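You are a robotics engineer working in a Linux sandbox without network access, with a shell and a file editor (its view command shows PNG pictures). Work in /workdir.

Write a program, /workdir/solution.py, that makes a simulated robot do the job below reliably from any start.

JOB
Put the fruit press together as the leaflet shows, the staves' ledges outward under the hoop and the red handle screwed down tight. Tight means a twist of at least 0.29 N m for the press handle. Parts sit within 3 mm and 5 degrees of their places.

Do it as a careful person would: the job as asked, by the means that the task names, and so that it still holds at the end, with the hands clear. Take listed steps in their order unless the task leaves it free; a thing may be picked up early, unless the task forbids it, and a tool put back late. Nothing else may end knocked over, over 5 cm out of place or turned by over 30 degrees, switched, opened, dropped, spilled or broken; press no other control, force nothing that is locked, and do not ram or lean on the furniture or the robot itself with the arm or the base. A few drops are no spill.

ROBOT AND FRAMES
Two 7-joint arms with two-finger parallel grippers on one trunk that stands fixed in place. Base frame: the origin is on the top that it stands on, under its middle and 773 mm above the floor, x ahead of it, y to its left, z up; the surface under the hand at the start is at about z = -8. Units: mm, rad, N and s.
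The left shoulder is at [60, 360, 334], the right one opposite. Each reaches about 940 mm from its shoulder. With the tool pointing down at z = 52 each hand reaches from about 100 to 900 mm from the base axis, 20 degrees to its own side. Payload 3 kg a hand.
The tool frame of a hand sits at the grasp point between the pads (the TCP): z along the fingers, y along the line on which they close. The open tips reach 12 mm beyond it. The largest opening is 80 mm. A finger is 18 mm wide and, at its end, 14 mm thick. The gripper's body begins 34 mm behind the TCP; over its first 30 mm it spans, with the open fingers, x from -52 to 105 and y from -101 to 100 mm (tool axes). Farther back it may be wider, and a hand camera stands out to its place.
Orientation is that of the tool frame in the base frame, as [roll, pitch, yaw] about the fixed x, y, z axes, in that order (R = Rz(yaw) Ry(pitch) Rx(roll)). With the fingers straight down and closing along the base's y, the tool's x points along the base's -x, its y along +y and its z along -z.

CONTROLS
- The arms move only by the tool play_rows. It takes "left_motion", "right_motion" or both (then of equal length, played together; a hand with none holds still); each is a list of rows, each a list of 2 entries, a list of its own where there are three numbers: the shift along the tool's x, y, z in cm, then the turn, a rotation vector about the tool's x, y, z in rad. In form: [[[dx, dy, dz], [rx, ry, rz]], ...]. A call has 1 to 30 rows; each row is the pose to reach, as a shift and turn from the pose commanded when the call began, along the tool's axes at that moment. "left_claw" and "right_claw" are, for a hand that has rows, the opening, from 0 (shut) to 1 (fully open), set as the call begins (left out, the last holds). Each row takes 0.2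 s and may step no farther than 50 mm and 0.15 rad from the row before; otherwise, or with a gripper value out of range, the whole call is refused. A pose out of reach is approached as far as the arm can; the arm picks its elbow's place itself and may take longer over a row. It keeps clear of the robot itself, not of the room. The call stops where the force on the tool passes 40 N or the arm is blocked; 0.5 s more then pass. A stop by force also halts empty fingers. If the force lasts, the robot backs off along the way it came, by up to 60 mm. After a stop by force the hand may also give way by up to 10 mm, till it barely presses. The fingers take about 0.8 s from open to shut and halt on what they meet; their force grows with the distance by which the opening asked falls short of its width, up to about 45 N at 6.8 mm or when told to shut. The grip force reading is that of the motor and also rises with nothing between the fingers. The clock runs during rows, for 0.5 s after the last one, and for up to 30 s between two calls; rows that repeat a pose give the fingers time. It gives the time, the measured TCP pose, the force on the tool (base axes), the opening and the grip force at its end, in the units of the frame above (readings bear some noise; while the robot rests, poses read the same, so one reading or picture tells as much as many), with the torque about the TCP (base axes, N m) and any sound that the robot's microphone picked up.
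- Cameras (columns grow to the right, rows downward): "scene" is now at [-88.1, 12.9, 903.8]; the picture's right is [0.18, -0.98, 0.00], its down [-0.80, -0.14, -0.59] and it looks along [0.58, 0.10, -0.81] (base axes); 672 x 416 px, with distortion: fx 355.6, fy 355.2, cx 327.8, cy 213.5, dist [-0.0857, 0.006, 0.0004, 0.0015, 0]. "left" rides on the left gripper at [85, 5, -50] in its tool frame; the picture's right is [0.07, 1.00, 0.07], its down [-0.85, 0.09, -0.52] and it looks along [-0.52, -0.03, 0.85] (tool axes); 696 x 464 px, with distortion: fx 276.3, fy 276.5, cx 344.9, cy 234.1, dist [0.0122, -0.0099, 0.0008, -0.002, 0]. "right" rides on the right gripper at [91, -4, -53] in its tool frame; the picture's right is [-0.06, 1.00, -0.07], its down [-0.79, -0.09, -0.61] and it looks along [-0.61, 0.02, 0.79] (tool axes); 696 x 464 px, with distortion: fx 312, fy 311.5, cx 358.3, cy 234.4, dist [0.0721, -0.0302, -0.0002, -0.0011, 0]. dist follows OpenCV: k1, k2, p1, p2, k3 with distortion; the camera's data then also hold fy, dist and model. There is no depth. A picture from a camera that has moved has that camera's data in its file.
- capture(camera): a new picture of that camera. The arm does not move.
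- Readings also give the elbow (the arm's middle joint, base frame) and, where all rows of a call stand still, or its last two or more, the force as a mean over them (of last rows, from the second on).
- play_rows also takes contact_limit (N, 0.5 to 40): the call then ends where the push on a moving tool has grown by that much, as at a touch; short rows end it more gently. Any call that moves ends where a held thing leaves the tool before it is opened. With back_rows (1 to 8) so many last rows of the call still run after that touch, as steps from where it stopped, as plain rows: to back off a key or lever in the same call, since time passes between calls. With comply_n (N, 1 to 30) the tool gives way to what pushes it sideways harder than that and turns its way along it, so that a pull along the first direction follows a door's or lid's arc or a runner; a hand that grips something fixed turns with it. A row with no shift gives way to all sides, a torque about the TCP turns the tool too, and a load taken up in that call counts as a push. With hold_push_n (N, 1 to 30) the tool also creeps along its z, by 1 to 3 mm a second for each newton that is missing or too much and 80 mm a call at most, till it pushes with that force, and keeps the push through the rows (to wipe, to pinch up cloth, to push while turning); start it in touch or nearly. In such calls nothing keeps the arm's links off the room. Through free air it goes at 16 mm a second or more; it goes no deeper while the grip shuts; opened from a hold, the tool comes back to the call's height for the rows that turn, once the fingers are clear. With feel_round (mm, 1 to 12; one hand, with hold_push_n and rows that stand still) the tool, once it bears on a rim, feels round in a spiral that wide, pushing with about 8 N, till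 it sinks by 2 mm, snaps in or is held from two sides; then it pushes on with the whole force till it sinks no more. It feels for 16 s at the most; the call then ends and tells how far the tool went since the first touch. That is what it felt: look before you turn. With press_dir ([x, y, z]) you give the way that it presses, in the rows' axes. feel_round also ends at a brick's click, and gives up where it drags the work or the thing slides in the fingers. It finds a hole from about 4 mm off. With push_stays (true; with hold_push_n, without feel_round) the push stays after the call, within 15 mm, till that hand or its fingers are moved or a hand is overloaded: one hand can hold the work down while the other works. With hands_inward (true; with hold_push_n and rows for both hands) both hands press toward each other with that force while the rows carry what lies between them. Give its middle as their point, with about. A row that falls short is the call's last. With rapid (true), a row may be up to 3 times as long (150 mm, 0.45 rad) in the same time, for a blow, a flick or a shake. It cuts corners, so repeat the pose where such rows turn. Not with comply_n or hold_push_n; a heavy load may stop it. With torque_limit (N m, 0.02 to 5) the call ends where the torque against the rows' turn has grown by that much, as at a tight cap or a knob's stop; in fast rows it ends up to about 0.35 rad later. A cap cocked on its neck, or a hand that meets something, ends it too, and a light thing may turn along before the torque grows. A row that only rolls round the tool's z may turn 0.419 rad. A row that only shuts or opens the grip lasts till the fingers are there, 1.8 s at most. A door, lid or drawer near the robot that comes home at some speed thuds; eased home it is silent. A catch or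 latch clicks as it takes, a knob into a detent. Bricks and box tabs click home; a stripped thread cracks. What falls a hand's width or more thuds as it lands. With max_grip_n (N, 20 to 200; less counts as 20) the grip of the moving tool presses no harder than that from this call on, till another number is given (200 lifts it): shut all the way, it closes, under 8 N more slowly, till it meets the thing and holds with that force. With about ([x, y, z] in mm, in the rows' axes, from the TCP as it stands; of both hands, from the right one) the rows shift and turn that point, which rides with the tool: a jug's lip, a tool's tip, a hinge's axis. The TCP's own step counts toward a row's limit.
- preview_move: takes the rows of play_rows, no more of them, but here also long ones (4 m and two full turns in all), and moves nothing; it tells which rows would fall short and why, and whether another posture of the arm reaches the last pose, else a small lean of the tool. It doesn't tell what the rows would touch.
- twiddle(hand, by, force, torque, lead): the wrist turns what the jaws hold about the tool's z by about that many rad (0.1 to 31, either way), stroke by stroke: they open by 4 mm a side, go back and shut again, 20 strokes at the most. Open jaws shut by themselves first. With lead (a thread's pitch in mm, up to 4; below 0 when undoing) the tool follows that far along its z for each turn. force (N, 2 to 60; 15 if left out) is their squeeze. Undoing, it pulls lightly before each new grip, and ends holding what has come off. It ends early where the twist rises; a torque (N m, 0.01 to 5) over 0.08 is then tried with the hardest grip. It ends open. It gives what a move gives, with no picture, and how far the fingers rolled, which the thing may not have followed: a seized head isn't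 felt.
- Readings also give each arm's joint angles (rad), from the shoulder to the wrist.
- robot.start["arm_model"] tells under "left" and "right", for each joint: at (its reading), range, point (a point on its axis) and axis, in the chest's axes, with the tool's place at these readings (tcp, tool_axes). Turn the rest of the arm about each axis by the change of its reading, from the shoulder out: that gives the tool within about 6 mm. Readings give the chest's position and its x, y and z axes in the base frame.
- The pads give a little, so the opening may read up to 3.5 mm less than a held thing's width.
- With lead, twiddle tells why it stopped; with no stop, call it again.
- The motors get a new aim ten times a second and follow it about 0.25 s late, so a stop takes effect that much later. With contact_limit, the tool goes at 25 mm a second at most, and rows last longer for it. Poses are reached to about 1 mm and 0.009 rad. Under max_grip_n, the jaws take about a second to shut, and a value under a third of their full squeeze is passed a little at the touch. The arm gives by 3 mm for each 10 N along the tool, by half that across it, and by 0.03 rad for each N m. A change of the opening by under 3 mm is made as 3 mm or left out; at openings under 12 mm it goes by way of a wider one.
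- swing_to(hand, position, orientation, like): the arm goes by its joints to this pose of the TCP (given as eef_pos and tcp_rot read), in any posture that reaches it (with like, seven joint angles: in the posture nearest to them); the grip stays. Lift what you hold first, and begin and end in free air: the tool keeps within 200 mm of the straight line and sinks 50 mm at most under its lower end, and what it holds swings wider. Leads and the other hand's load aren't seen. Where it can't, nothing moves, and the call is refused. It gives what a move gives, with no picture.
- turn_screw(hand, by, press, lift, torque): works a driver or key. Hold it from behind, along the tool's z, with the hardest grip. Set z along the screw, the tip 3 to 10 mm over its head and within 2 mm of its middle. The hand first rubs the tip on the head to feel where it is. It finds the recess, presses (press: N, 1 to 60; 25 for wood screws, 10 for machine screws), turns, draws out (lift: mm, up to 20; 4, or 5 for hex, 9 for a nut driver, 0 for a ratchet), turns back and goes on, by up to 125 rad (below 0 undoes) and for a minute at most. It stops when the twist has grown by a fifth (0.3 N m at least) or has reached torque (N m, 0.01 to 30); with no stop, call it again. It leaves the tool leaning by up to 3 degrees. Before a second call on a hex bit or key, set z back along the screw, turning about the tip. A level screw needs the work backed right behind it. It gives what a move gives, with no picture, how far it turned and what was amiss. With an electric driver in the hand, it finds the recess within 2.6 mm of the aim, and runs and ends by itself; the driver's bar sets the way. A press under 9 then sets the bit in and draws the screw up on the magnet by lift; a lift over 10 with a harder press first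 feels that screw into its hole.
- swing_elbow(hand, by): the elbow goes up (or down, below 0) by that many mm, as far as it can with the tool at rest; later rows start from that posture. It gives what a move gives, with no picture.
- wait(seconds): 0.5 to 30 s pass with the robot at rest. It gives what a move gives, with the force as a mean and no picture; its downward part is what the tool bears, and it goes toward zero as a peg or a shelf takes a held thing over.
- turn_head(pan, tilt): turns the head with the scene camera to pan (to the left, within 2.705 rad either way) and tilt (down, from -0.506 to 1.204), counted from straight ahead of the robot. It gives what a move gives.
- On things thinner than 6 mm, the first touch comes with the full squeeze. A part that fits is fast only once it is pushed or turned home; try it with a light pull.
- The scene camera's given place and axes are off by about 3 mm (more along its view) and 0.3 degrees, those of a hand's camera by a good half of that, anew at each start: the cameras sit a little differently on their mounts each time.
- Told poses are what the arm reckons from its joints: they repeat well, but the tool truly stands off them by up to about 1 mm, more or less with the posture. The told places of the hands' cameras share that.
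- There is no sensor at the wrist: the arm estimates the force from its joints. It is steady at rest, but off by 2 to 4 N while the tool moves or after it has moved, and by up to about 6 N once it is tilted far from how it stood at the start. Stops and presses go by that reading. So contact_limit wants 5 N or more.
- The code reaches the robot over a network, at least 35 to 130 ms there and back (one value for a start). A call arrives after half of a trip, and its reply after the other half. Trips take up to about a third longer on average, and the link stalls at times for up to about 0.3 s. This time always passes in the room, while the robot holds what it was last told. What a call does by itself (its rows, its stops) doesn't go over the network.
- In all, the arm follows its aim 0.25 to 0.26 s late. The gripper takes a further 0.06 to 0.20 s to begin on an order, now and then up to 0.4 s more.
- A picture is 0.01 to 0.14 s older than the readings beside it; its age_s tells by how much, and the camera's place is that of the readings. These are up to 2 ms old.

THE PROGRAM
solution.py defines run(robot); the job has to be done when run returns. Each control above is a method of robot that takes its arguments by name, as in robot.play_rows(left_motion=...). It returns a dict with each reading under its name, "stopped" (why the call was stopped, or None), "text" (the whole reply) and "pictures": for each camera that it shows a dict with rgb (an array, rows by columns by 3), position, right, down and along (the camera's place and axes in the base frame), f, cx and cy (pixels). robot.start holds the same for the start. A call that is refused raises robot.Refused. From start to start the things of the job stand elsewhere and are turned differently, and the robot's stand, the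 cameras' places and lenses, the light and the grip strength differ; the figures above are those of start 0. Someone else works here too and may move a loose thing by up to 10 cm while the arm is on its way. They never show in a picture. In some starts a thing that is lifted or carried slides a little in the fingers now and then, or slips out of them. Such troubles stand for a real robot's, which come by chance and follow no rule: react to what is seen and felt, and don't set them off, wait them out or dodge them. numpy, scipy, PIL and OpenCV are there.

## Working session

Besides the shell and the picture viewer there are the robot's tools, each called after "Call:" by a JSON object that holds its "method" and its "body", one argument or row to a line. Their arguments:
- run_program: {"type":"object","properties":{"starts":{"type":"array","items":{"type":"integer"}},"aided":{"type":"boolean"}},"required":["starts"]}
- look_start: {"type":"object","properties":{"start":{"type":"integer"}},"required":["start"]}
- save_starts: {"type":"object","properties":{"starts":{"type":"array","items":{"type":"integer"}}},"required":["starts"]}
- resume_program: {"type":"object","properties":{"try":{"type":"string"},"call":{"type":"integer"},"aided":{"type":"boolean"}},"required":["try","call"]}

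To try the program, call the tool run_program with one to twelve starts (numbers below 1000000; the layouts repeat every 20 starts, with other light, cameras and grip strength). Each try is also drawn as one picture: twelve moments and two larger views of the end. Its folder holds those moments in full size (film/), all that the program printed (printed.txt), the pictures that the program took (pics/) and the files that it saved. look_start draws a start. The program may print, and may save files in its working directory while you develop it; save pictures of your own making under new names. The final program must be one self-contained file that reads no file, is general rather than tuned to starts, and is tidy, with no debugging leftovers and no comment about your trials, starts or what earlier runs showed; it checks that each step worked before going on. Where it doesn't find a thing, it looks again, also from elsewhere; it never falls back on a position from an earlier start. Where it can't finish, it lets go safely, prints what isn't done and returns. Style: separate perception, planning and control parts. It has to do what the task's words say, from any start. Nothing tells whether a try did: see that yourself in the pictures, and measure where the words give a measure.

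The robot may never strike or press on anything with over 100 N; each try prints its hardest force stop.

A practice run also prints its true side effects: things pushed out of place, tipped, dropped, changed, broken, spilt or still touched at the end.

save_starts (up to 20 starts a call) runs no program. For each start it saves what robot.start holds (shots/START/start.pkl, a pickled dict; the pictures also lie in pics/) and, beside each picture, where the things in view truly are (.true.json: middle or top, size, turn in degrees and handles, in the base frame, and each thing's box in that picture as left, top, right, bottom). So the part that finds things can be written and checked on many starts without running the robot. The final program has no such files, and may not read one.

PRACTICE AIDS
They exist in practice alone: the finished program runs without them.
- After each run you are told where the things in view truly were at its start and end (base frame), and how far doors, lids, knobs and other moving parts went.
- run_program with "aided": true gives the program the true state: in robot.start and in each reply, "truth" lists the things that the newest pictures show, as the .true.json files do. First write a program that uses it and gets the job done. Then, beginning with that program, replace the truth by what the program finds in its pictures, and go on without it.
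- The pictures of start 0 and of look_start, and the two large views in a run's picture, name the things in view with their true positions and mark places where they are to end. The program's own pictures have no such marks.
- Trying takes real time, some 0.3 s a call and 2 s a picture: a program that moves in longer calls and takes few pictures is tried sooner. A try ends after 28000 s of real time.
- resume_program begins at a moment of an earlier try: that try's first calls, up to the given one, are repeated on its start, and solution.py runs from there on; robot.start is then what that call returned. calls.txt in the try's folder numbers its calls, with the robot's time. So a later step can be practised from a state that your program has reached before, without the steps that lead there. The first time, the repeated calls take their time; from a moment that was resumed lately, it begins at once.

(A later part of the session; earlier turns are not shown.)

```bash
        self.track_pan(views, [self.pan.rider(shape, seat)])
        return fit_seated(self.pan.rider(shape, seat), views, self.press)

    def is_placed(self, shape, seat, views=()):
        """Whether the part is on its seat. If it has caught on the way down, it is pressed home."""
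        for attempt in range(4):
            part = self.inspect(shape, seat, () if attempt else views)
            if is_home(part, self.pan.rider(shape, seat)) or (shape is HANDLE and part.score > 0.4):
                break
            if attempt and part.score < 0.36:
                return False
            if attempt in (1, 2) and shape is not HANDLE:
                self.press_home(shape, seat)
        return True

    def flaws(self):
        """The parts that a last look from three sides does not find in their places."""
        views = [self.look_at(self.pan.middle, facing, 0.55, 260) for facing in (4.1, 2.1, 0.1)]
        self.track_pan(views)
        self.find_turn_of_pan(views, 0.3)
        self.track_pan(views)
        press = self.press
        return [goal.shape.name for goal in press[2:]
                if not is_home(fit_seated(goal, views, [other for other in press if other is not goal]), goal)]

    # ---- screwing the handle down

    def screw_down(self, seat):
        """Turns the handle by half turns, gripping its hub between the wings, till it is tight."""
        self.use(self.left)
        arm, handle = self.arm, self.inspect(HANDLE, seat)
        end = 0.4 + wrap(2 * (heading(handle.pose.x) - 0.4)) / 2
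        top, lowest = (z + FINGERTIP + 6 for z in (handle.pose.p[2], self.pan.world(seat.p)[2]))
        arm.straighten(self.safe_height + 60)
        arm.travel(Pose((*self.pan.pose.p[:2], top + 25), tool_axes(end)), self.safe_height, opening=80)
        idle = []
        for stroke in range(24):
            arm.move(Pose((*self.pan.pose.p[:2], max(lowest, top - stroke * THREAD_PITCH / 2)), tool_axes(end)), 6)
            arm.roll(1e-3 - np.pi)
            idle.append(arm.twist)
            if self.stroke(idle):
                arm.rise(self.safe_height)
                return
            self.track_pan([arm.look()], [self.pan.rider(HANDLE, seat)])
        raise Trouble("it does not get tight")

    def stroke(self, idle):
        """Half a turn of the handle; tells whether it got tight. The twist reading drifts with the arm's
        motion, so what counts is its drop as the fingers let go, and that twice. Idle readings are collected."""
        arm, left, goal, proofs = self.arm, np.pi, 0.65, 0
        arm.shut()
        arm.push(arm.aim.shifted(-4 * Z))
        snug = False
        while left > 0.02:
            wish = min(left, 0.06 if snug else np.pi / 4)
            got = arm.roll(wish, 0.03) if snug else arm.roll(wish, 0.14, torque_limit=0.45)
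            left -= max(got, 0.02)
            twist = arm.twist - np.median(idle)
            snug = snug or got < wish - 0.01 or twist > 0.38
            if not snug:
                idle.append(arm.twist)
            elif twist < goal:
                goal = max(0.45, goal - 0.007)
            else:
                loaded = arm.twist
                arm.open(80)
                proofs += loaded - arm.twist > 1.45 * TIGHT
                if proofs == 2:
                    return True
                arm.shut()
                left = max(left, 0.06)
        arm.open(80)
        return False

    # ---- the whole

    def attempt(self, shape, seat):
        """One go at a step, from wherever the last one left off. Tells whether the step is done."""
        placed = self.brought and not self.arm.load and self.is_placed(shape, seat)
        if not placed:
            self.brought = False
            if not self.pan:
                self.use(self.arm_for(shape))
            if not self.arm.load:
                things = self.find(shape)
                if not things:
                    raise LookupError(f"the {shape.name} is not to be found")
                if not self.take(things):
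                    return False
            {STAVE: self.set_stave, HOOP: self.set_hoop}.get(shape, self.stack)(seat)
            placed = self.is_placed(shape, seat, [self.arm.look()])
        if placed and shape is HANDLE:
            self.screw_down(seat)
        return placed

    def recover(self, shape, trouble):
        arm = self.arm
        if isinstance(trouble, Slip):
            self.mishaps.append(arm.pose.p)
            self.left.wary = self.right.wary = True
        if not arm.load:
            arm.open(arm.width + 6)
            arm.rise(self.safe_height)
        if isinstance(trouble, PanMoved):
            self.find_pan_again()
        elif isinstance(trouble, Slip):
            self.look_round(shape, self.mishaps[-1])
        elif arm.load:
            self.look_round(shape, self.lay_down())

    def step(self, shape, seat):
        self.brought, trouble = False, None
        for _ in range(ATTEMPTS):
            try:
                if trouble:
                    self.recover(shape, trouble)
                trouble = None
                if self.attempt(shape, seat):
                    return
            except self.setbacks as setback:
                trouble = setback
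                print(f"{shape.name}: {trouble}")
        raise Trouble(f"the {shape.name} failed {ATTEMPTS} times")

    def build(self):
        while self.to_do:
            self.step(*self.to_do[0])
            self.done.append(self.to_do.pop(0))

    def withdraw(self):
        """Sets down what is still held and takes the hands clear."""
        with contextlib.suppress(*self.setbacks):
            if self.arm.load:
                self.lay_down()
        for arm in (self.arm, self.idle_arm):
            with contextlib.suppress(*self.setbacks):
                if not arm.load:
                    arm.open(arm.width + 10)
                arm.park()


def run(robot):
    job = Job(robot)
    try:
        job.build()
        flaws = job.flaws()
        print("Not seen in place at the end: " + ", ".join(flaws) if flaws else "The press is together and tight.")
    except (*job.setbacks, LookupError) as trouble:
        print(f"Stopped: {trouble}. Not done:", ", ".join(shape.name for shape, _ in job.to_do) or "the last check")
    job.withdraw()
E
cd dev; python3 - <<'E'
from sub import sub
sub('z',"_run = run\n","""_stroke = Job.stroke
def _stroke2(s, idle):
    n = len(_LOG['calls']); r = _stroke(s, idle)
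    if r:
        C = _LOG['calls']; _print('twist', [round(C[k-1][2]['left_torque'][2] - C[k][2]['left_torque'][2], 2) for k in range(n, len(C)) if C[k][1].get('left_claw') == 1])
    return r
Job.stroke = _stroke2
_grip = Arm.grip
def _grip2(s, thing, g):
    _say('GRIP', s.name, thing.shape.name, 'purpose', g.purpose, 'cost %.1f w %.1f open %.1f slack %.1f' % (g.cost, g.width, g.opening, g.slack), 'at', thing.local(g.pose.p), 'lean %.2f' % lean_of(g.pose.R)); return _grip(s, thing, g)
Arm.grip = _grip2
_run = run
""")
s=open('exp.py').read()
s=s.replace("job.pans[arm]=Thing(PAN,Pose(p[0],p[1]),p[2])","job.table_heights[arm]=p[0][2]").replace("arm.held_width=arm.width; job.arm=arm","arm.load_width=arm.width; arm.load=Thing(job.to_do[_ST['done']][0],Pose(*_ST['ih']),p[2]); job.arm=arm")
s=s.replace("    job.ih=Pose(*_ST['ih']) if 'ih' in _ST else None\n","    p=_ST['pan']['last']; job.pan=Thing(PAN,Pose(p[0],p[1]),p[2])\n").replace("st['pan'][l.L['views'][f[2][0]][0]]=","st['pan']['last']=st['pan'][l.L['views'][f[2][0]][0]]=")
open('exp.py','w').write(s)
E
sh build.sh; cat > t28.py <<'E'
from L import *
# scores of fit_seated on empty seats: use the previous step's check view
import collections
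S=collections.defaultdict(list); O=assembly_order()
for l in logs('018')[:5]:
    k=0
    for j,f in enumerate(l.fits):
        if f[1]=='check_seated':
            pan=T(l.fits[j-1][4]); k=len(f[5])-1; v=l.view(f[2][0]); press=[pan]+[pan.rider(*s) for s in O[:k+1]]
            if k+1<len(O) and (k>8 or k%4==0):
                g=pan.rider(*O[k+1]); S[g.shape.name].append(round(fit_seated(g,[v],press).score,2))
            if k>=11:
                g=pan.rider(*O[k]); p=fit_seated(g,[v],press[:-1]); S['+'+g.shape.name].append('%.2f/%.0f/%.0f'%(p.score,(p.middle-g.middle)[2],np.degrees(p.tilt)))
for k,v in S.items(): print(k,*v)
E
python3 t28.py
```

```text
Traceback (most recent call last):
  File "<string>", line 1, in <module>
    import solution
  File "/workdir/solution.py", line 859, in <module>
    @dataclasses.dataclass
     ^^^^^^^^^^^
NameError: name 'dataclasses' is not defined. Did you forget to import 'dataclasses'?
Traceback (most recent call last):
  File "/workdir/dev/t28.py", line 1, in <module>
    from L import *
  File "/workdir/dev/L.py", line 1, in <module>
    from lib import *
  File "/workdir/dev/lib.py", line 4, in <module>
    exec(compile(_src,'/tmp/_all.py','exec'))
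    ~~~~^^^^^^^^^^^^^^^^^^^^^^^^^^^^^^^^^^^^^
  File "/tmp/_all.py", line 859, in <module>
    @dataclasses.dataclass
     ^^^^^^^^^^^
NameError: name 'dataclasses' is not defined. Did you forget to import 'dataclasses'?
```

```bash
cd /workdir; wc -l src/*; cat src/a_geometry.py; cat dev/build.sh
```

```text
  235 src/a_geometry.py
  132 src/b_shapes.py
  247 src/c_vision.py
  205 src/d_finding.py
  175 src/e_planning.py
  195 src/f_control.py
  506 src/g_job.py
   68 src/z_dev.py
 1763 total
"""Puts the fruit press together: drain plate, staves, hoop, pressing plate, blocks, washer and handle.

The file has five parts: geometry (frames and the parts' shapes), perception (finding shapes in the
hand cameras' pictures), planning (grasps and free places), control (moving one arm) and the job.
Lengths are in mm, angles in rad, all in the base frame unless a name says otherwise.
"""
import copy
import functools
import itertools

import cv2
import numpy as np
from scipy.spatial.transform import Rotation

# ======================================================================================================
# Geometry
# ======================================================================================================

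X, Y, Z = np.eye(3)


def turn(vector):
    """The rotation matrix (or matrices) of a rotation vector."""
    return Rotation.from_rotvec(vector).as_matrix()


def rotvec(matrix):
    return Rotation.from_matrix(matrix).as_rotvec()


def norm(vector):
    return np.linalg.norm(vector, axis=-1)


def unit(vector):
    return vector / (norm(vector)[..., None] + 1e-9)


def apart(a, b):
    """The distance of two places as seen from above."""
    return norm((a - b)[..., :2])


def heading(vector):
    return np.arctan2(vector[1], vector[0])


def level(angle):
    """The horizontal unit vector (or vectors) with this heading."""
    return np.stack([np.cos(angle), np.sin(angle), np.zeros_like(angle, float)], -1)


def wrap(angle):
    return (angle + np.pi) % (2 * np.pi) - np.pi


def angle_between(a, b):
    return np.arctan2(norm(np.cross(a, b)), a @ b)


def swing(a, b):
    """The smallest rotation that takes direction a to direction b."""
    return turn(unit(np.cross(a, b)) * angle_between(a, b))


class Pose:
    """A rigid placement: origin p and axes R (as columns)."""

    def __init__(self, p=(0, 0, 0), R=None):
        self.p = np.array(p, float)
        self.R = np.eye(3) if R is None else np.array(R, float)
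        self.x, self.y, self.z = self.R.T

    def __call__(self, points):
        return np.asarray(points, float) @ self.R.T + self.p

    def __matmul__(self, other):
        return Pose(self(other.p), self.R @ other.R)

    def local(self, points):
        return (points - self.p) @ self.R

    def inverse(self):
        return Pose(-self.p @ self.R, self.R.T)

    def shifted(self, shift):
        return Pose(self.p + shift, self.R)

    def turned(self, rotation, about):
        return Pose(about + rotation @ (self.p - about), rotation @ self.R)


class Shape:
    """The edges by which a thing is seen and the solids (boxes, tubes round z) that it fills."""

    def __init__(self, name, height=0.0, radius=0.0):
        self.name, self.height, self.radius = name, height, radius
        self.edges = np.zeros((0, 3, 3))  # point, tangent, direction of the lighter side (0 if unknown)
        self.boxes, self.tubes, self.barrels, self.balls = [], [], [], []

    def _add(self, points, tangents, light):
        self.edges = np.concatenate([self.edges, np.stack(np.broadcast_arrays(points, tangents, light), 1)])

    def line(self, a, b, count, light=(0, 0, 0)):
        a, b = np.array(a, float), np.array(b, float)
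        self._add(a + (b - a) * np.linspace(0, 1, count + 2)[1:-1, None], unit(b - a), np.array(light, float))

    def circle(self, radius, z, count, light=0, centre=(0, 0, 0)):
        """A level circle; light is +1 where it is lighter outside and -1 where it is lighter inside."""
        out = level((np.arange(count) + 0.5) * 2 * np.pi / count)
        self._add(out * radius + z * Z + centre, np.cross(Z, out), out * light)

    def box(self, low, high, spacing=None):
        """A solid box, with edge points about that far apart."""
        low, high = np.minimum(low, high).astype(float), np.maximum(low, high).astype(float)
        self.boxes.append((low, high))
        corners = [np.array(c) for c in itertools.product(*zip(low, high))]
        for a, b in itertools.combinations(corners, 2):
            if spacing and np.count_nonzero(a - b) == 1:
                self.line(a, b, max(1, int(norm(b - a) / spacing)))

    def tube(self, inner, outer, bottom, top, count=0):
        """A solid tube, with so many edge points on each outer rim."""
        self.tubes.append((inner, outer, bottom, top))
        if count:
            self.circle(outer, top, count)
        if count and top - bottom > 5:
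            self.circle(outer, bottom, count)
            self.barrels.append((outer, bottom, top))

    def ball(self, centre, radius):
        self.balls.append((centre, radius))
        self.box(centre - 0.6 * radius, centre + 0.6 * radius)

    def edges_from(self, eye):
        """The fixed edges, and the outlines of balls and barrels as this eye has them."""
        edges = [self.edges]
        for centre, radius in self.balls:
            sight = unit(eye - centre)
            out = level(np.arange(16) * np.pi / 8) @ swing(Z, sight).T
            edges.append(np.stack([centre + radius * out, np.cross(sight, out), 0 * out], 1))
        for radius, bottom, top in self.barrels:
            if norm(eye[:2]) > 1.3 * radius:
                heights = np.linspace(bottom, top, int((top - bottom) / 4.3) + 2)[1:-1, None] * Z
                for side in (-1, 1):
                    out = level(heading(eye) + side * np.arccos(radius / norm(eye[:2])))
                    edges.append(np.stack(np.broadcast_arrays(out * radius + heights, Z, 0 * Z), 1))
        return np.concatenate(edges)

    def edges_seen(self, eye):
        edges = self.edges_from(eye)
        return edges[~self.hides(edges[:, 0], eye, -0.1)]

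    def hides(self, points, eye, margin):
        """Which of the points the solids, grown by the margin, hide from the eye."""
        ray = eye - points
        ray[np.abs(ray) < 1e-9] = 1e-9
        hidden = np.zeros(len(points), bool)
        for low, high in self.boxes:
            a, b = (low - margin - points) / ray, (high + margin - points) / ray
            hidden |= np.maximum(np.minimum(a, b).max(1), 0) < np.minimum(np.maximum(a, b).min(1), 1)
        nearest = -(points * ray)[:, :2].sum(1) / (ray * ray)[:, :2].sum(1)
        for inner, outer, bottom, top in self.tubes:
            ends = (np.array([[bottom - margin], [top + margin]]) - points[:, 2]) / ray[:, 2]
            a, b = np.clip(np.sort(ends, 0), 0, 1)
            at_a, at_b, least = (norm((points + t[:, None] * ray)[:, :2]) for t in (a, b, np.clip(nearest, a, b)))
            hidden |= (a < b) & (least < outer + margin) & (np.maximum(at_a, at_b) > inner - margin)
        return hidden

    def cloud(self):
        """Points a few mm apart all over the solids."""
        def ticks(a, b):
            return np.linspace(a, b, int((b - a) / 7) + 2)
        points = [list(itertools.product(*map(ticks, low, high))) for low, high in self.boxes]
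        for inner, outer, bottom, top in self.tubes:
            points += [r * level(ticks(0, 2 * np.pi * r) / r) + z * Z
                       for r in ticks(max(inner, 1), outer) for z in ticks(bottom, top)]
        return np.concatenate(points)

    def distance(self, points):
        """How far each point is from the solids; below 0 inside them."""
        gaps = [np.maximum(low - points, points - high) for low, high in self.boxes]
        polar = np.c_[norm(points[:, :2]), points[:, 2]]
        gaps += [np.maximum((inner, bottom) - polar, polar - (outer, top)) for inner, outer, bottom, top in self.tubes]
        return np.min([norm(np.maximum(gap, 0)) + np.minimum(gap.max(1), 0) for gap in gaps], 0)


class Thing:
    """A shape at a pose and a scale. Its score tells how well the pictures bore it out, from 0 to 1."""

    def __init__(self, shape, pose, scale=1.0, score=0.0):
        self.shape, self.pose, self.scale, self.score = shape, pose, scale, score

    def at(self, pose):
        return Thing(self.shape, pose, self.scale, self.score)

    def world(self, points):
        return self.pose(np.asarray(points, float) * self.scale)

    def local(self, points):
        return self.pose.local(points) / self.scale

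    def distance(self, points):
        return self.shape.distance(self.local(points)) * self.scale

    def rider(self, shape, seat):
        """A thing of that shape at a seat that is given in this thing's frame."""
        return Thing(shape, Pose(self.world(seat.p), self.pose.R @ seat.R), self.scale)

    @property
    def middle(self):
        return self.world(self.shape.height / 2 * Z)

    @property
    def centred(self):
        return Pose(self.middle, self.pose.R)

    @property
    def top(self):
        return self.world(self.shape.height * Z)

    @property
    def tilt(self):
        return angle_between(self.pose.z, Z)

    @property
    def cloud(self):
        return self.world(self.shape.cloud)

    @property
    def lowest(self):
        return self.cloud[:, 2].min()


#!/bin/sh
cd /workdir
if [ "$1" = final ]; then cat src/[a-y]_*.py > solution.py; else cat src/[a-z]_*.py > solution.py; fi
python3 -c "import solution" && wc -l solution.py
```

```bash
cd /workdir; cat src/b_shapes.py src/c_vision.py
```

```text
# The parts at scale 1, each with z up from its underside. The pan's x points to the spout, a stave's x
# to its ledge, the hoop's x to a lug and the handle's x along a wing.
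FLOOR, RING_TOP, SPINDLE_TOP = 13.0, 30.0, 161.0
SLOTS, SLOT_RADIUS = 10, 52.0
LEDGE_TOP = 60.0
MAT = 8.0
THREAD_PITCH = 1.5


def slot_frame(index):
    """Where a stave stands in the pan, counted to the left from the spout."""
    axes = turn((index + 0.5) * 2 * np.pi / SLOTS * Z)
    return Pose(SLOT_RADIUS * axes[:, 0] + FLOOR * Z, axes)


def pan_shape():
    pan = Shape("pan", SPINDLE_TOP, 100.0)
    for index, side in itertools.product(range(SLOTS), (-1, 1)):
        slot, z = slot_frame(index), RING_TOP - FLOOR
        pan.line(slot([4.82 * side, -13.3, z]), slot([4.82 * side, 13.3, z]), 5, side * slot.x)
        pan.line(slot([-4.82, 13.3 * side, z]), slot([4.82, 13.3 * side, z]), 2, side * slot.y)
    pan.circle(41.9, RING_TOP, 40, 1)
    pan.circle(64.0, RING_TOP, 70, -1)
    pan.circle(83.8, 28, 70, 1)
    pan.circle(87.9, 28, 70)
    for y in (-14.6, -11.3, 11.3, 14.6):
        pan.line((88, y, 23.3), (100, y, 23.3), 4)
        pan.line((100, y, 10.4), (100, y, 23.3), 2)
    pan.line((100, -14, 10.4), (100, 14, 10.4), 6)
    for tube in ((0, 87.9, 0, FLOOR), (41.9, 64, 0, RING_TOP), (83.8, 87.9, 0, 28), (0, 5, 0, SPINDLE_TOP)):
        pan.tube(*tube)
    return pan


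def slat_shape(name):
    """A stave without its ledge."""
    slat = Shape(name, 90.0, 15.0)
    slat.box((-4.4, -12.95, 0), (4.4, 12.95, 85))
    slat.box((-4.4, -11.1, 0), (4.4, 11.1, 90))
    for side in (-1, 1):
        for z in (0, 90):
            slat.line((4.4 * side, -11.1, z), (4.4 * side, 11.1, z), 10)
        for x in (-4.4, 4.4):
            slat.line((x, 12.95 * side, 1), (x, 12.95 * side, 86), 22)
        slat.line((-4.4, 11.1 * side, 90), (4.4, 11.1 * side, 90), 2)
    return slat


def stave_shape():
    stave = slat_shape("stave")
    root, tip, bottom, top = 4.4, 9.6, 52.6, 59.5
    stave.box((0, -7, bottom), (tip, 7, top))
    for side in (-1, 1):
        for x in (root, tip):
            stave.line((x, 7 * side, bottom), (x, 7 * side, top), 1, side * Y)
        for z in (bottom, top):
            stave.line((root, 7 * side, z), (tip, 7 * side, z), 1, side * Y)
    for x in (root, tip):
        stave.line((x, -7, bottom), (x, 7, bottom), 4, -Z)
    stave.line((root, -7, top), (root, 7, top), 4, Z)
    return stave


def round_shape(name, hole, *steps):
    """A part that goes on the spindle: its hole's radius, then radius, bottom and top of each step."""
    part = Shape(name, steps[-1][2], steps[0][0])
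    for radius, bottom, top in steps:
        part.tube(hole, radius, bottom, top, int(16 + radius))
    part.circle(hole, steps[0][1], 16)
    part.circle(hole, part.height, 16)
    return part


def handle_shape():
    handle = round_shape("handle", 5.25, (13.65, 0, 18))
    handle.radius = 32.6
    for side in (-1, 1):
        handle.ball(np.array([24.9 * side, 0, 10.7]), 7.7)
    handle.box((-24.9, -5, 5.7), (24.9, 5, 15.7))
    return handle


def hoop_shape():
    hoop = Shape("hoop", 14.0, 83.8)
    hoop.tube(59.7, 62.4, 0, 14, 70)
    for z in (0, 14):
        hoop.circle(59.7, z, 70)
    for side in (-1, 1):
        hoop.box((61.4 * side, -5.9, 0.6), (83.8 * side, 5.9, 13), 3)
    return hoop


def holder_shape():
    """One of the low frames on the staves' mat."""
    holder = Shape("holder", 12.0, 19.0)
    for side in (-1, 1):
        holder.box((5 * side, -19, 0), (10.1 * side, 19, 12))
        holder.box((-10.1, 13.8 * side, 0), (10.1, 19 * side, 12))
        for x, y, light in ((5, 13.8, side), (10.1, 19, 0)):
            holder.line((x * side, -y, 12), (x * side, y, 12), 9, light * X)
            holder.line((-x, y * side, 12), (x, y * side, 12), 4, light * Y)
    return holder


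def finger_shape(opening):
    """The two fingers and the palm in the tool frame."""
    fingers = Shape("fingers")
    fingers.box((-24, -101, -100), (24, 101, -34))
    for side in (-1, 1):
        inner = side * opening / 2
        for half_width, thickness, back, front in ((9, 14, -6, 12), (10, 21, -20, -6), (11, 27, -36, -20)):
            fingers.box((-half_width, inner, back), (half_width, inner + side * thickness, front))
    return fingers


def hand_shape(opening):
    """Fingers, palm, connector, camera and wrist in the tool frame."""
    hand = finger_shape(opening)
    hand.box((-52, -18, -100), (0, 18, -42))
    hand.box((0, -30, -100), (108, 30, -42))
    hand.tube(0, 55, -260, -100)
    return hand


PAN, STAVE, SLAT = pan_shape(), stave_shape(), slat_shape("slat")
HOOP, HANDLE, HOLDER = hoop_shape(), handle_shape(), holder_shape()
DRAIN = round_shape("drain plate", 5.65, (40, 0, 4), (10.75, 4, 62))
PLATE = round_shape("pressing plate", 5.6, (45, 2.8, 11.8), (17.8, 11.8, 30))
BLOCK = round_shape("block", 7.4, (24.55, 0, 14))
WASHER = round_shape("washer", 6.7, (14.5, 0, 8))


# ======================================================================================================
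# Perception: cameras and edge fitting
# ======================================================================================================

def sample(image, pixels, how=cv2.INTER_LINEAR, border=cv2.BORDER_CONSTANT):
    """The image at a two-dimensional array of pixel places."""
    return cv2.remap(image, np.ascontiguousarray(pixels, np.float32), None, how, borderMode=border)


def edge_field(image, floor):
    """Per pixel, the edge normal as a doubled-angle vector, nearing length 1 well above the floor."""
    gx = cv2.Sobel(image, cv2.CV_32F, 1, 0, scale=1 / 8)
    gy = cv2.Sobel(image, cv2.CV_32F, 0, 1, scale=1 / 8)
    xx, yy, xy = (cv2.transform(product, np.ones((1, 3))) for product in (gx * gx, gy * gy, gx * gy))
    return np.dstack([xx - yy, 2 * xy]) / (xx + yy + np.float32(floor) ** 2)[..., None]


def doubled_normal(tangents):
    """What edge_field holds on a sharp edge that runs along these tangents."""
    u, v = tangents[..., 0], tangents[..., 1]
    return np.stack([v * v - u * u, -2 * u * v], -1) / (u * u + v * v + 1e-9)[..., None]


class View:
    """A picture, the camera that took it and the fingers that stand in its way."""

    def __init__(self, picture, fingers=None, mount_error=Pose()):
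        axes = np.stack([picture["right"], picture["down"], picture["along"]], 1)
        self.told = Pose(picture["position"], turn(rotvec(axes)))
        self.pose = self.told @ mount_error
        self.focal = np.array([picture["f"], picture.get("fy", picture["f"])], float)
        self.centre = np.array([picture["cx"], picture["cy"]], float)
        self.dist = [float(k) for k in picture.get("dist", [0] * 5)]
        self.fingers = fingers
        rgb = np.asarray(picture["rgb"], np.float32)
        self.image = cv2.GaussianBlur(rgb, (0, 0), 0.7)
        self.light = cv2.GaussianBlur((rgb / 255) ** 2.2, (0, 0), 0.7)  # blur does not shift edges in linear light
        self.size = np.array(self.image.shape[1::-1])
        self.toned = 100 * np.log(self.image + 40)
        self.field = edge_field(self.toned, 5.0)

    def remounted(self, mount_error):
        view = copy.copy(self)
        view.pose = self.told @ mount_error
        return view

    def project(self, points):
        local = self.pose.local(points)
        depth = np.maximum(local[..., 2], 1)
        x, y = local[..., 0] / depth, local[..., 1] / depth
        k1, k2, p1, p2, k3 = self.dist
        r = x * x + y * y
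        near = r < 3
        gain = 1 + near * r * (k1 + r * (k2 + r * k3))
        u = x * gain + near * (2 * p1 * x * y + p2 * (r + 2 * x * x))
        v = y * gain + near * (2 * p2 * x * y + p1 * (r + 2 * y * y))
        return np.stack([u, v], -1) * self.focal + self.centre

    def shows(self, points, blockers=(), border=6):
        """Which points lie in the picture with neither a finger nor a blocker before them."""
        pixels = self.project(points)
        shown = ((pixels > border) & (pixels < self.size - 1 - border)).all(1)
        for thing in [*blockers, *([self.fingers] if self.fingers else [])]:
            shown &= ~thing.shape.hides(thing.local(points), thing.local(self.pose.p), 0.8)
        return shown

    def colours(self, points):
        return sample(self.image, self.project(points)[None], border=cv2.BORDER_REPLICATE)[0]

    def support(self, points, tangents):
        """How well the picture shows edges at a two-dimensional array of points, from -1 to 1."""
        pixels = self.project(points)
        return (sample(self.field, pixels) * doubled_normal(self.project(points + 0.3 * tangents) - pixels)).sum(2)

    def lines(self):
        """The longer straight lines in brightness or hue, each as the two sight rays to its ends."""
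        red, green, blue = cv2.split(self.toned)
        detector = cv2.createLineSegmentDetector(cv2.LSD_REFINE_NONE)
        for grey in (1.4 * (green - 385), 68 + 2 * (red - blue), 128 + 3 * (green - blue)):
            lines = detector.detect(grey.clip(0, 255).astype(np.uint8))[0]
            for ends in [] if lines is None else lines.reshape(-1, 2, 2):
                if norm(ends[1] - ends[0]) > 28:
                    flat = cv2.undistortPoints((ends - self.centre) / self.focal, np.eye(3), np.array(self.dist))
                    yield np.c_[flat[:, 0], (1, 1)] @ self.pose.R.T

    def visible_edges(self, thing, blockers=()):
        edges = thing.shape.edges_seen(thing.local(self.pose.p))
        return edges[self.shows(thing.world(edges[:, 0]), blockers)]

    def measure(self, thing, edges, reach):
        """Looks across each edge, so many pixels to both sides: place, normal and strength of what it meets."""
        points = thing.world(edges[:, 0])
        at = self.project(points)
        along = unit(self.project(points + 0.2 * edges[:, 1] @ thing.pose.R.T) - at)
        normal = along[:, ::-1] * (1, -1)
        lighter = np.sign(((self.project(points + 0.2 * edges[:, 2] @ thing.pose.R.T) - at) * normal).sum(1))
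        steps = np.arange(-reach - 1, reach + 1.01, 0.5)
        across = at[:, None] + normal[:, None] * steps[:, None]
        profile = sum(sample(self.light, across + k * along[:, None], cv2.INTER_CUBIC, cv2.BORDER_REPLICATE)
                      for k in (-1, 0, 1)) / 3
        change = profile[:, 2:] - profile[:, :-2]
        slope = norm(change) * (change.sum(2) * lighter[:, None] >= 0)
        before, peak, after, steps = slope[:, :-2], slope[:, 1:-1], slope[:, 2:], steps[2:-2]
        contrast = peak / np.sqrt(norm(profile[:, 2:-2]) + 0.005)
        strength = contrast ** 2 / (contrast ** 2 + 0.045 ** 2) * ((peak >= before) & (peak >= after))
        best = np.argmax(strength * np.sqrt(contrast) * np.exp(-(steps / reach) ** 2), 1)
        before, peak, after, strength = (a[np.arange(len(at)), best] for a in (before, peak, after, strength))
        offset = steps[best] + 0.25 * np.clip((after - before) / (2 * peak - before - after + 1e-6), -1, 1)
        return at + normal * offset[:, None], normal, strength


def nudged(thing, step, frame):
    """The thing after a shift (step[:3]) and a turn (step[3:6]) in the given frame."""
    return thing.at(thing.pose.turned(turn(frame.R @ step[3:6]), frame.p).shifted(frame.R @ step[:3]))


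def edge_score(thing, views, blockers=()):
    """The share of the thing's visible edges that the pictures show, from about 0 to 1."""
    return _step_scores(thing, views, blockers, np.zeros((1, 6)), thing.pose, 400)[0]


def _step_scores(thing, views, blockers, steps, frame, points, seen_as=None):
    rotations = (frame.R @ turn(steps[:, 3:]) @ frame.R.T).transpose(0, 2, 1)
    origins = frame(steps[:, :3])[:, None]
    total, count = np.zeros(len(steps)), 0
    for view in views:
        edges = view.visible_edges(seen_as or thing, blockers)
        weight = len(edges)
        if weight:
            edges = edges[np.unique(np.linspace(0, weight - 1, points).astype(int))]
            places = (thing.world(edges[:, 0]) - frame.p) @ rotations + origins
            total += weight * view.support(places, edges[:, 1] @ thing.pose.R.T @ rotations).mean(1)
            count += weight
    return total / (count + 5)


def search(thing, views, spread, blockers=(), frame=None, tries=1000):
    """The best-scoring pose within the spread (three shifts, three turns) round the thing's own."""
    frame, spread = frame or thing.pose, np.array(spread, float)
    random = np.random.default_rng(0)
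    steps = random.uniform(-1, 1, (tries, 6)) * spread
    steps[:tries // 3] *= np.linspace(0, 1, tries // 3)[:, None]
    best = thing
    for narrowing in (0.25, 0.14, 0.08, 0.04, 0.02, 0.0):
        scores = _step_scores(thing, views, blockers, steps, frame, 40 + 80 // len(views), best)
        kept = steps[np.argsort(-scores)[:25]]
        best = nudged(thing, kept[0], frame)
        tried = np.repeat(kept, 12, 0) + random.normal(size=(300, 6)) * spread * narrowing
        steps = np.clip(np.concatenate([kept, tried]), -spread, spread)
    best.score = edge_score(best, views, blockers)
    return best


def solve_edges(arrange, prior, blockers, reaches):
    """Robust least squares of edge distances. arrange(x) gives the thing and the views for the unknowns
    x, which are expected within the prior of 0."""
    prior = np.array(prior, float)
    free = np.diag(prior)[prior > 0]
    x = np.zeros(len(free))
    for reach in reaches:
        thing, views = arrange(x @ free)
        edges = [view.visible_edges(thing, blockers) for view in views]
        found = [view.measure(thing, e, reach) for view, e in zip(views, edges) if len(e)]
        if not found:
            break
        place, normal, strength = (np.concatenate(a) for a in zip(*found))

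        def misses(x):
            thing, views = arrange(x @ free)
            pixels = np.concatenate([view.project(thing.world(e[:, 0])) for view, e in zip(views, edges)])
            return ((pixels - place) * normal).sum(1)

        miss = misses(x)
        slopes = np.stack([(misses(x + 1e-3 * k) - miss) / 1e-3 for k in np.eye(len(x))], 1)
        step = np.zeros(len(x))
        for _ in range(6):
            weighted = slopes.T * strength / (1 + ((miss + slopes @ step) / (0.25 * reach)) ** 2)
            step = -np.linalg.solve(weighted @ slopes + np.eye(len(x)), weighted @ miss + x)
        x = x + step
    return x @ free


def refine(thing, views, prior, blockers=(), frame=None, reaches=(3, 2, 2, 1.5)):
    """The nearby pose that lays the thing's edges on those of the pictures, to a part of a pixel."""
    frame = frame or thing.pose
    step = solve_edges(lambda x: (nudged(thing, x, frame), views), prior, blockers, reaches)
    fitted = nudged(thing, step, frame)
    fitted.score = edge_score(fitted, views, blockers)
    return fitted


def fit(thing, views, spread, blockers=(), frame=None, tries=1000):
    return refine(search(thing, views, spread, blockers, frame, tries), views, spread, blockers, frame)


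class PlanView:
    """A view redrawn as a map of level planes, in which a shape's upward edges are looked for all over."""

    def __init__(self, view, centre, half_size, cell=1.25):
        self.view, self.cell, self.sight = view, cell, centre - view.pose.p
        ticks = np.arange(-half_size, half_size, cell)
        self.grid = np.stack([*np.meshgrid(centre[0] + ticks, centre[1] + ticks), np.zeros((len(ticks),) * 2)], -1)
        self.fields = {}

    def drawn(self, image, z):
        return sample(image, self.view.project(self.grid + z * Z))

    def field(self, z):
        if z not in self.fields:
            self.fields[z] = edge_field(cv2.GaussianBlur(self.drawn(self.view.toned, z), (0, 0), 0.7), 4.0)
        return self.fields[z]

    def response(self, thing):
        """For each cell, the score of the thing's upward edges if its origin stood there."""
        edges = thing.shape.edges_seen(thing.local(thing.pose.p + 1e5 * Z))
        points, tangents = thing.world(edges[:, 0]), edges[:, 1] @ thing.pose.R.T
        upward = (np.abs(tangents[:, 2]) < 0.95) & (thing.distance(points + Z) > 0.3)
        points, normals = points[upward], doubled_normal(tangents - tangents[:, 2:] * self.sight / self.sight[2])[upward]
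        cells = np.round((points - thing.pose.p)[:, :2] / self.cell).astype(int)
        heights = 3 * np.round(points[:, 2] / 3)
        half, total = np.abs(cells).max(), 0
        for z in np.unique(heights):
            kernel = np.zeros((2 * half + 1, 2 * half + 1, 2), np.float32)
            np.add.at(kernel, tuple((cells[heights == z, ::-1] + half).T), normals[heights == z])
            for k in (0, 1):
                total = total + cv2.filter2D(self.field(z)[..., k], -1, kernel[..., k], borderType=cv2.BORDER_CONSTANT)
        return total / len(points)

    def peaks(self, scores, count, spacing):
        """The cells of the highest local peaks of a map of scores."""
        size = 2 * int(spacing / self.cell) + 1
        rows, columns = np.nonzero((scores >= cv2.dilate(scores, np.ones((size, size)))) & (scores > 0.05))
        order = np.argsort(-scores[rows, columns])[:count]
        return list(zip(rows[order], columns[order]))

    def scan(self, things, count):
        """The likeliest places for any of these things, which differ in height or turn."""
        scores = np.stack([self.response(thing) for thing in things])
        found = []
        for cell in self.peaks(scores.max(0), count, 12):
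            best = int(np.argmax(scores[(slice(None), *cell)]))
            pose = things[best].pose
            found.append(things[best].at(Pose(self.grid[cell] + pose.p[2] * Z, pose.R)))
            found[-1].score = scores[(best, *cell)]
        return found
```

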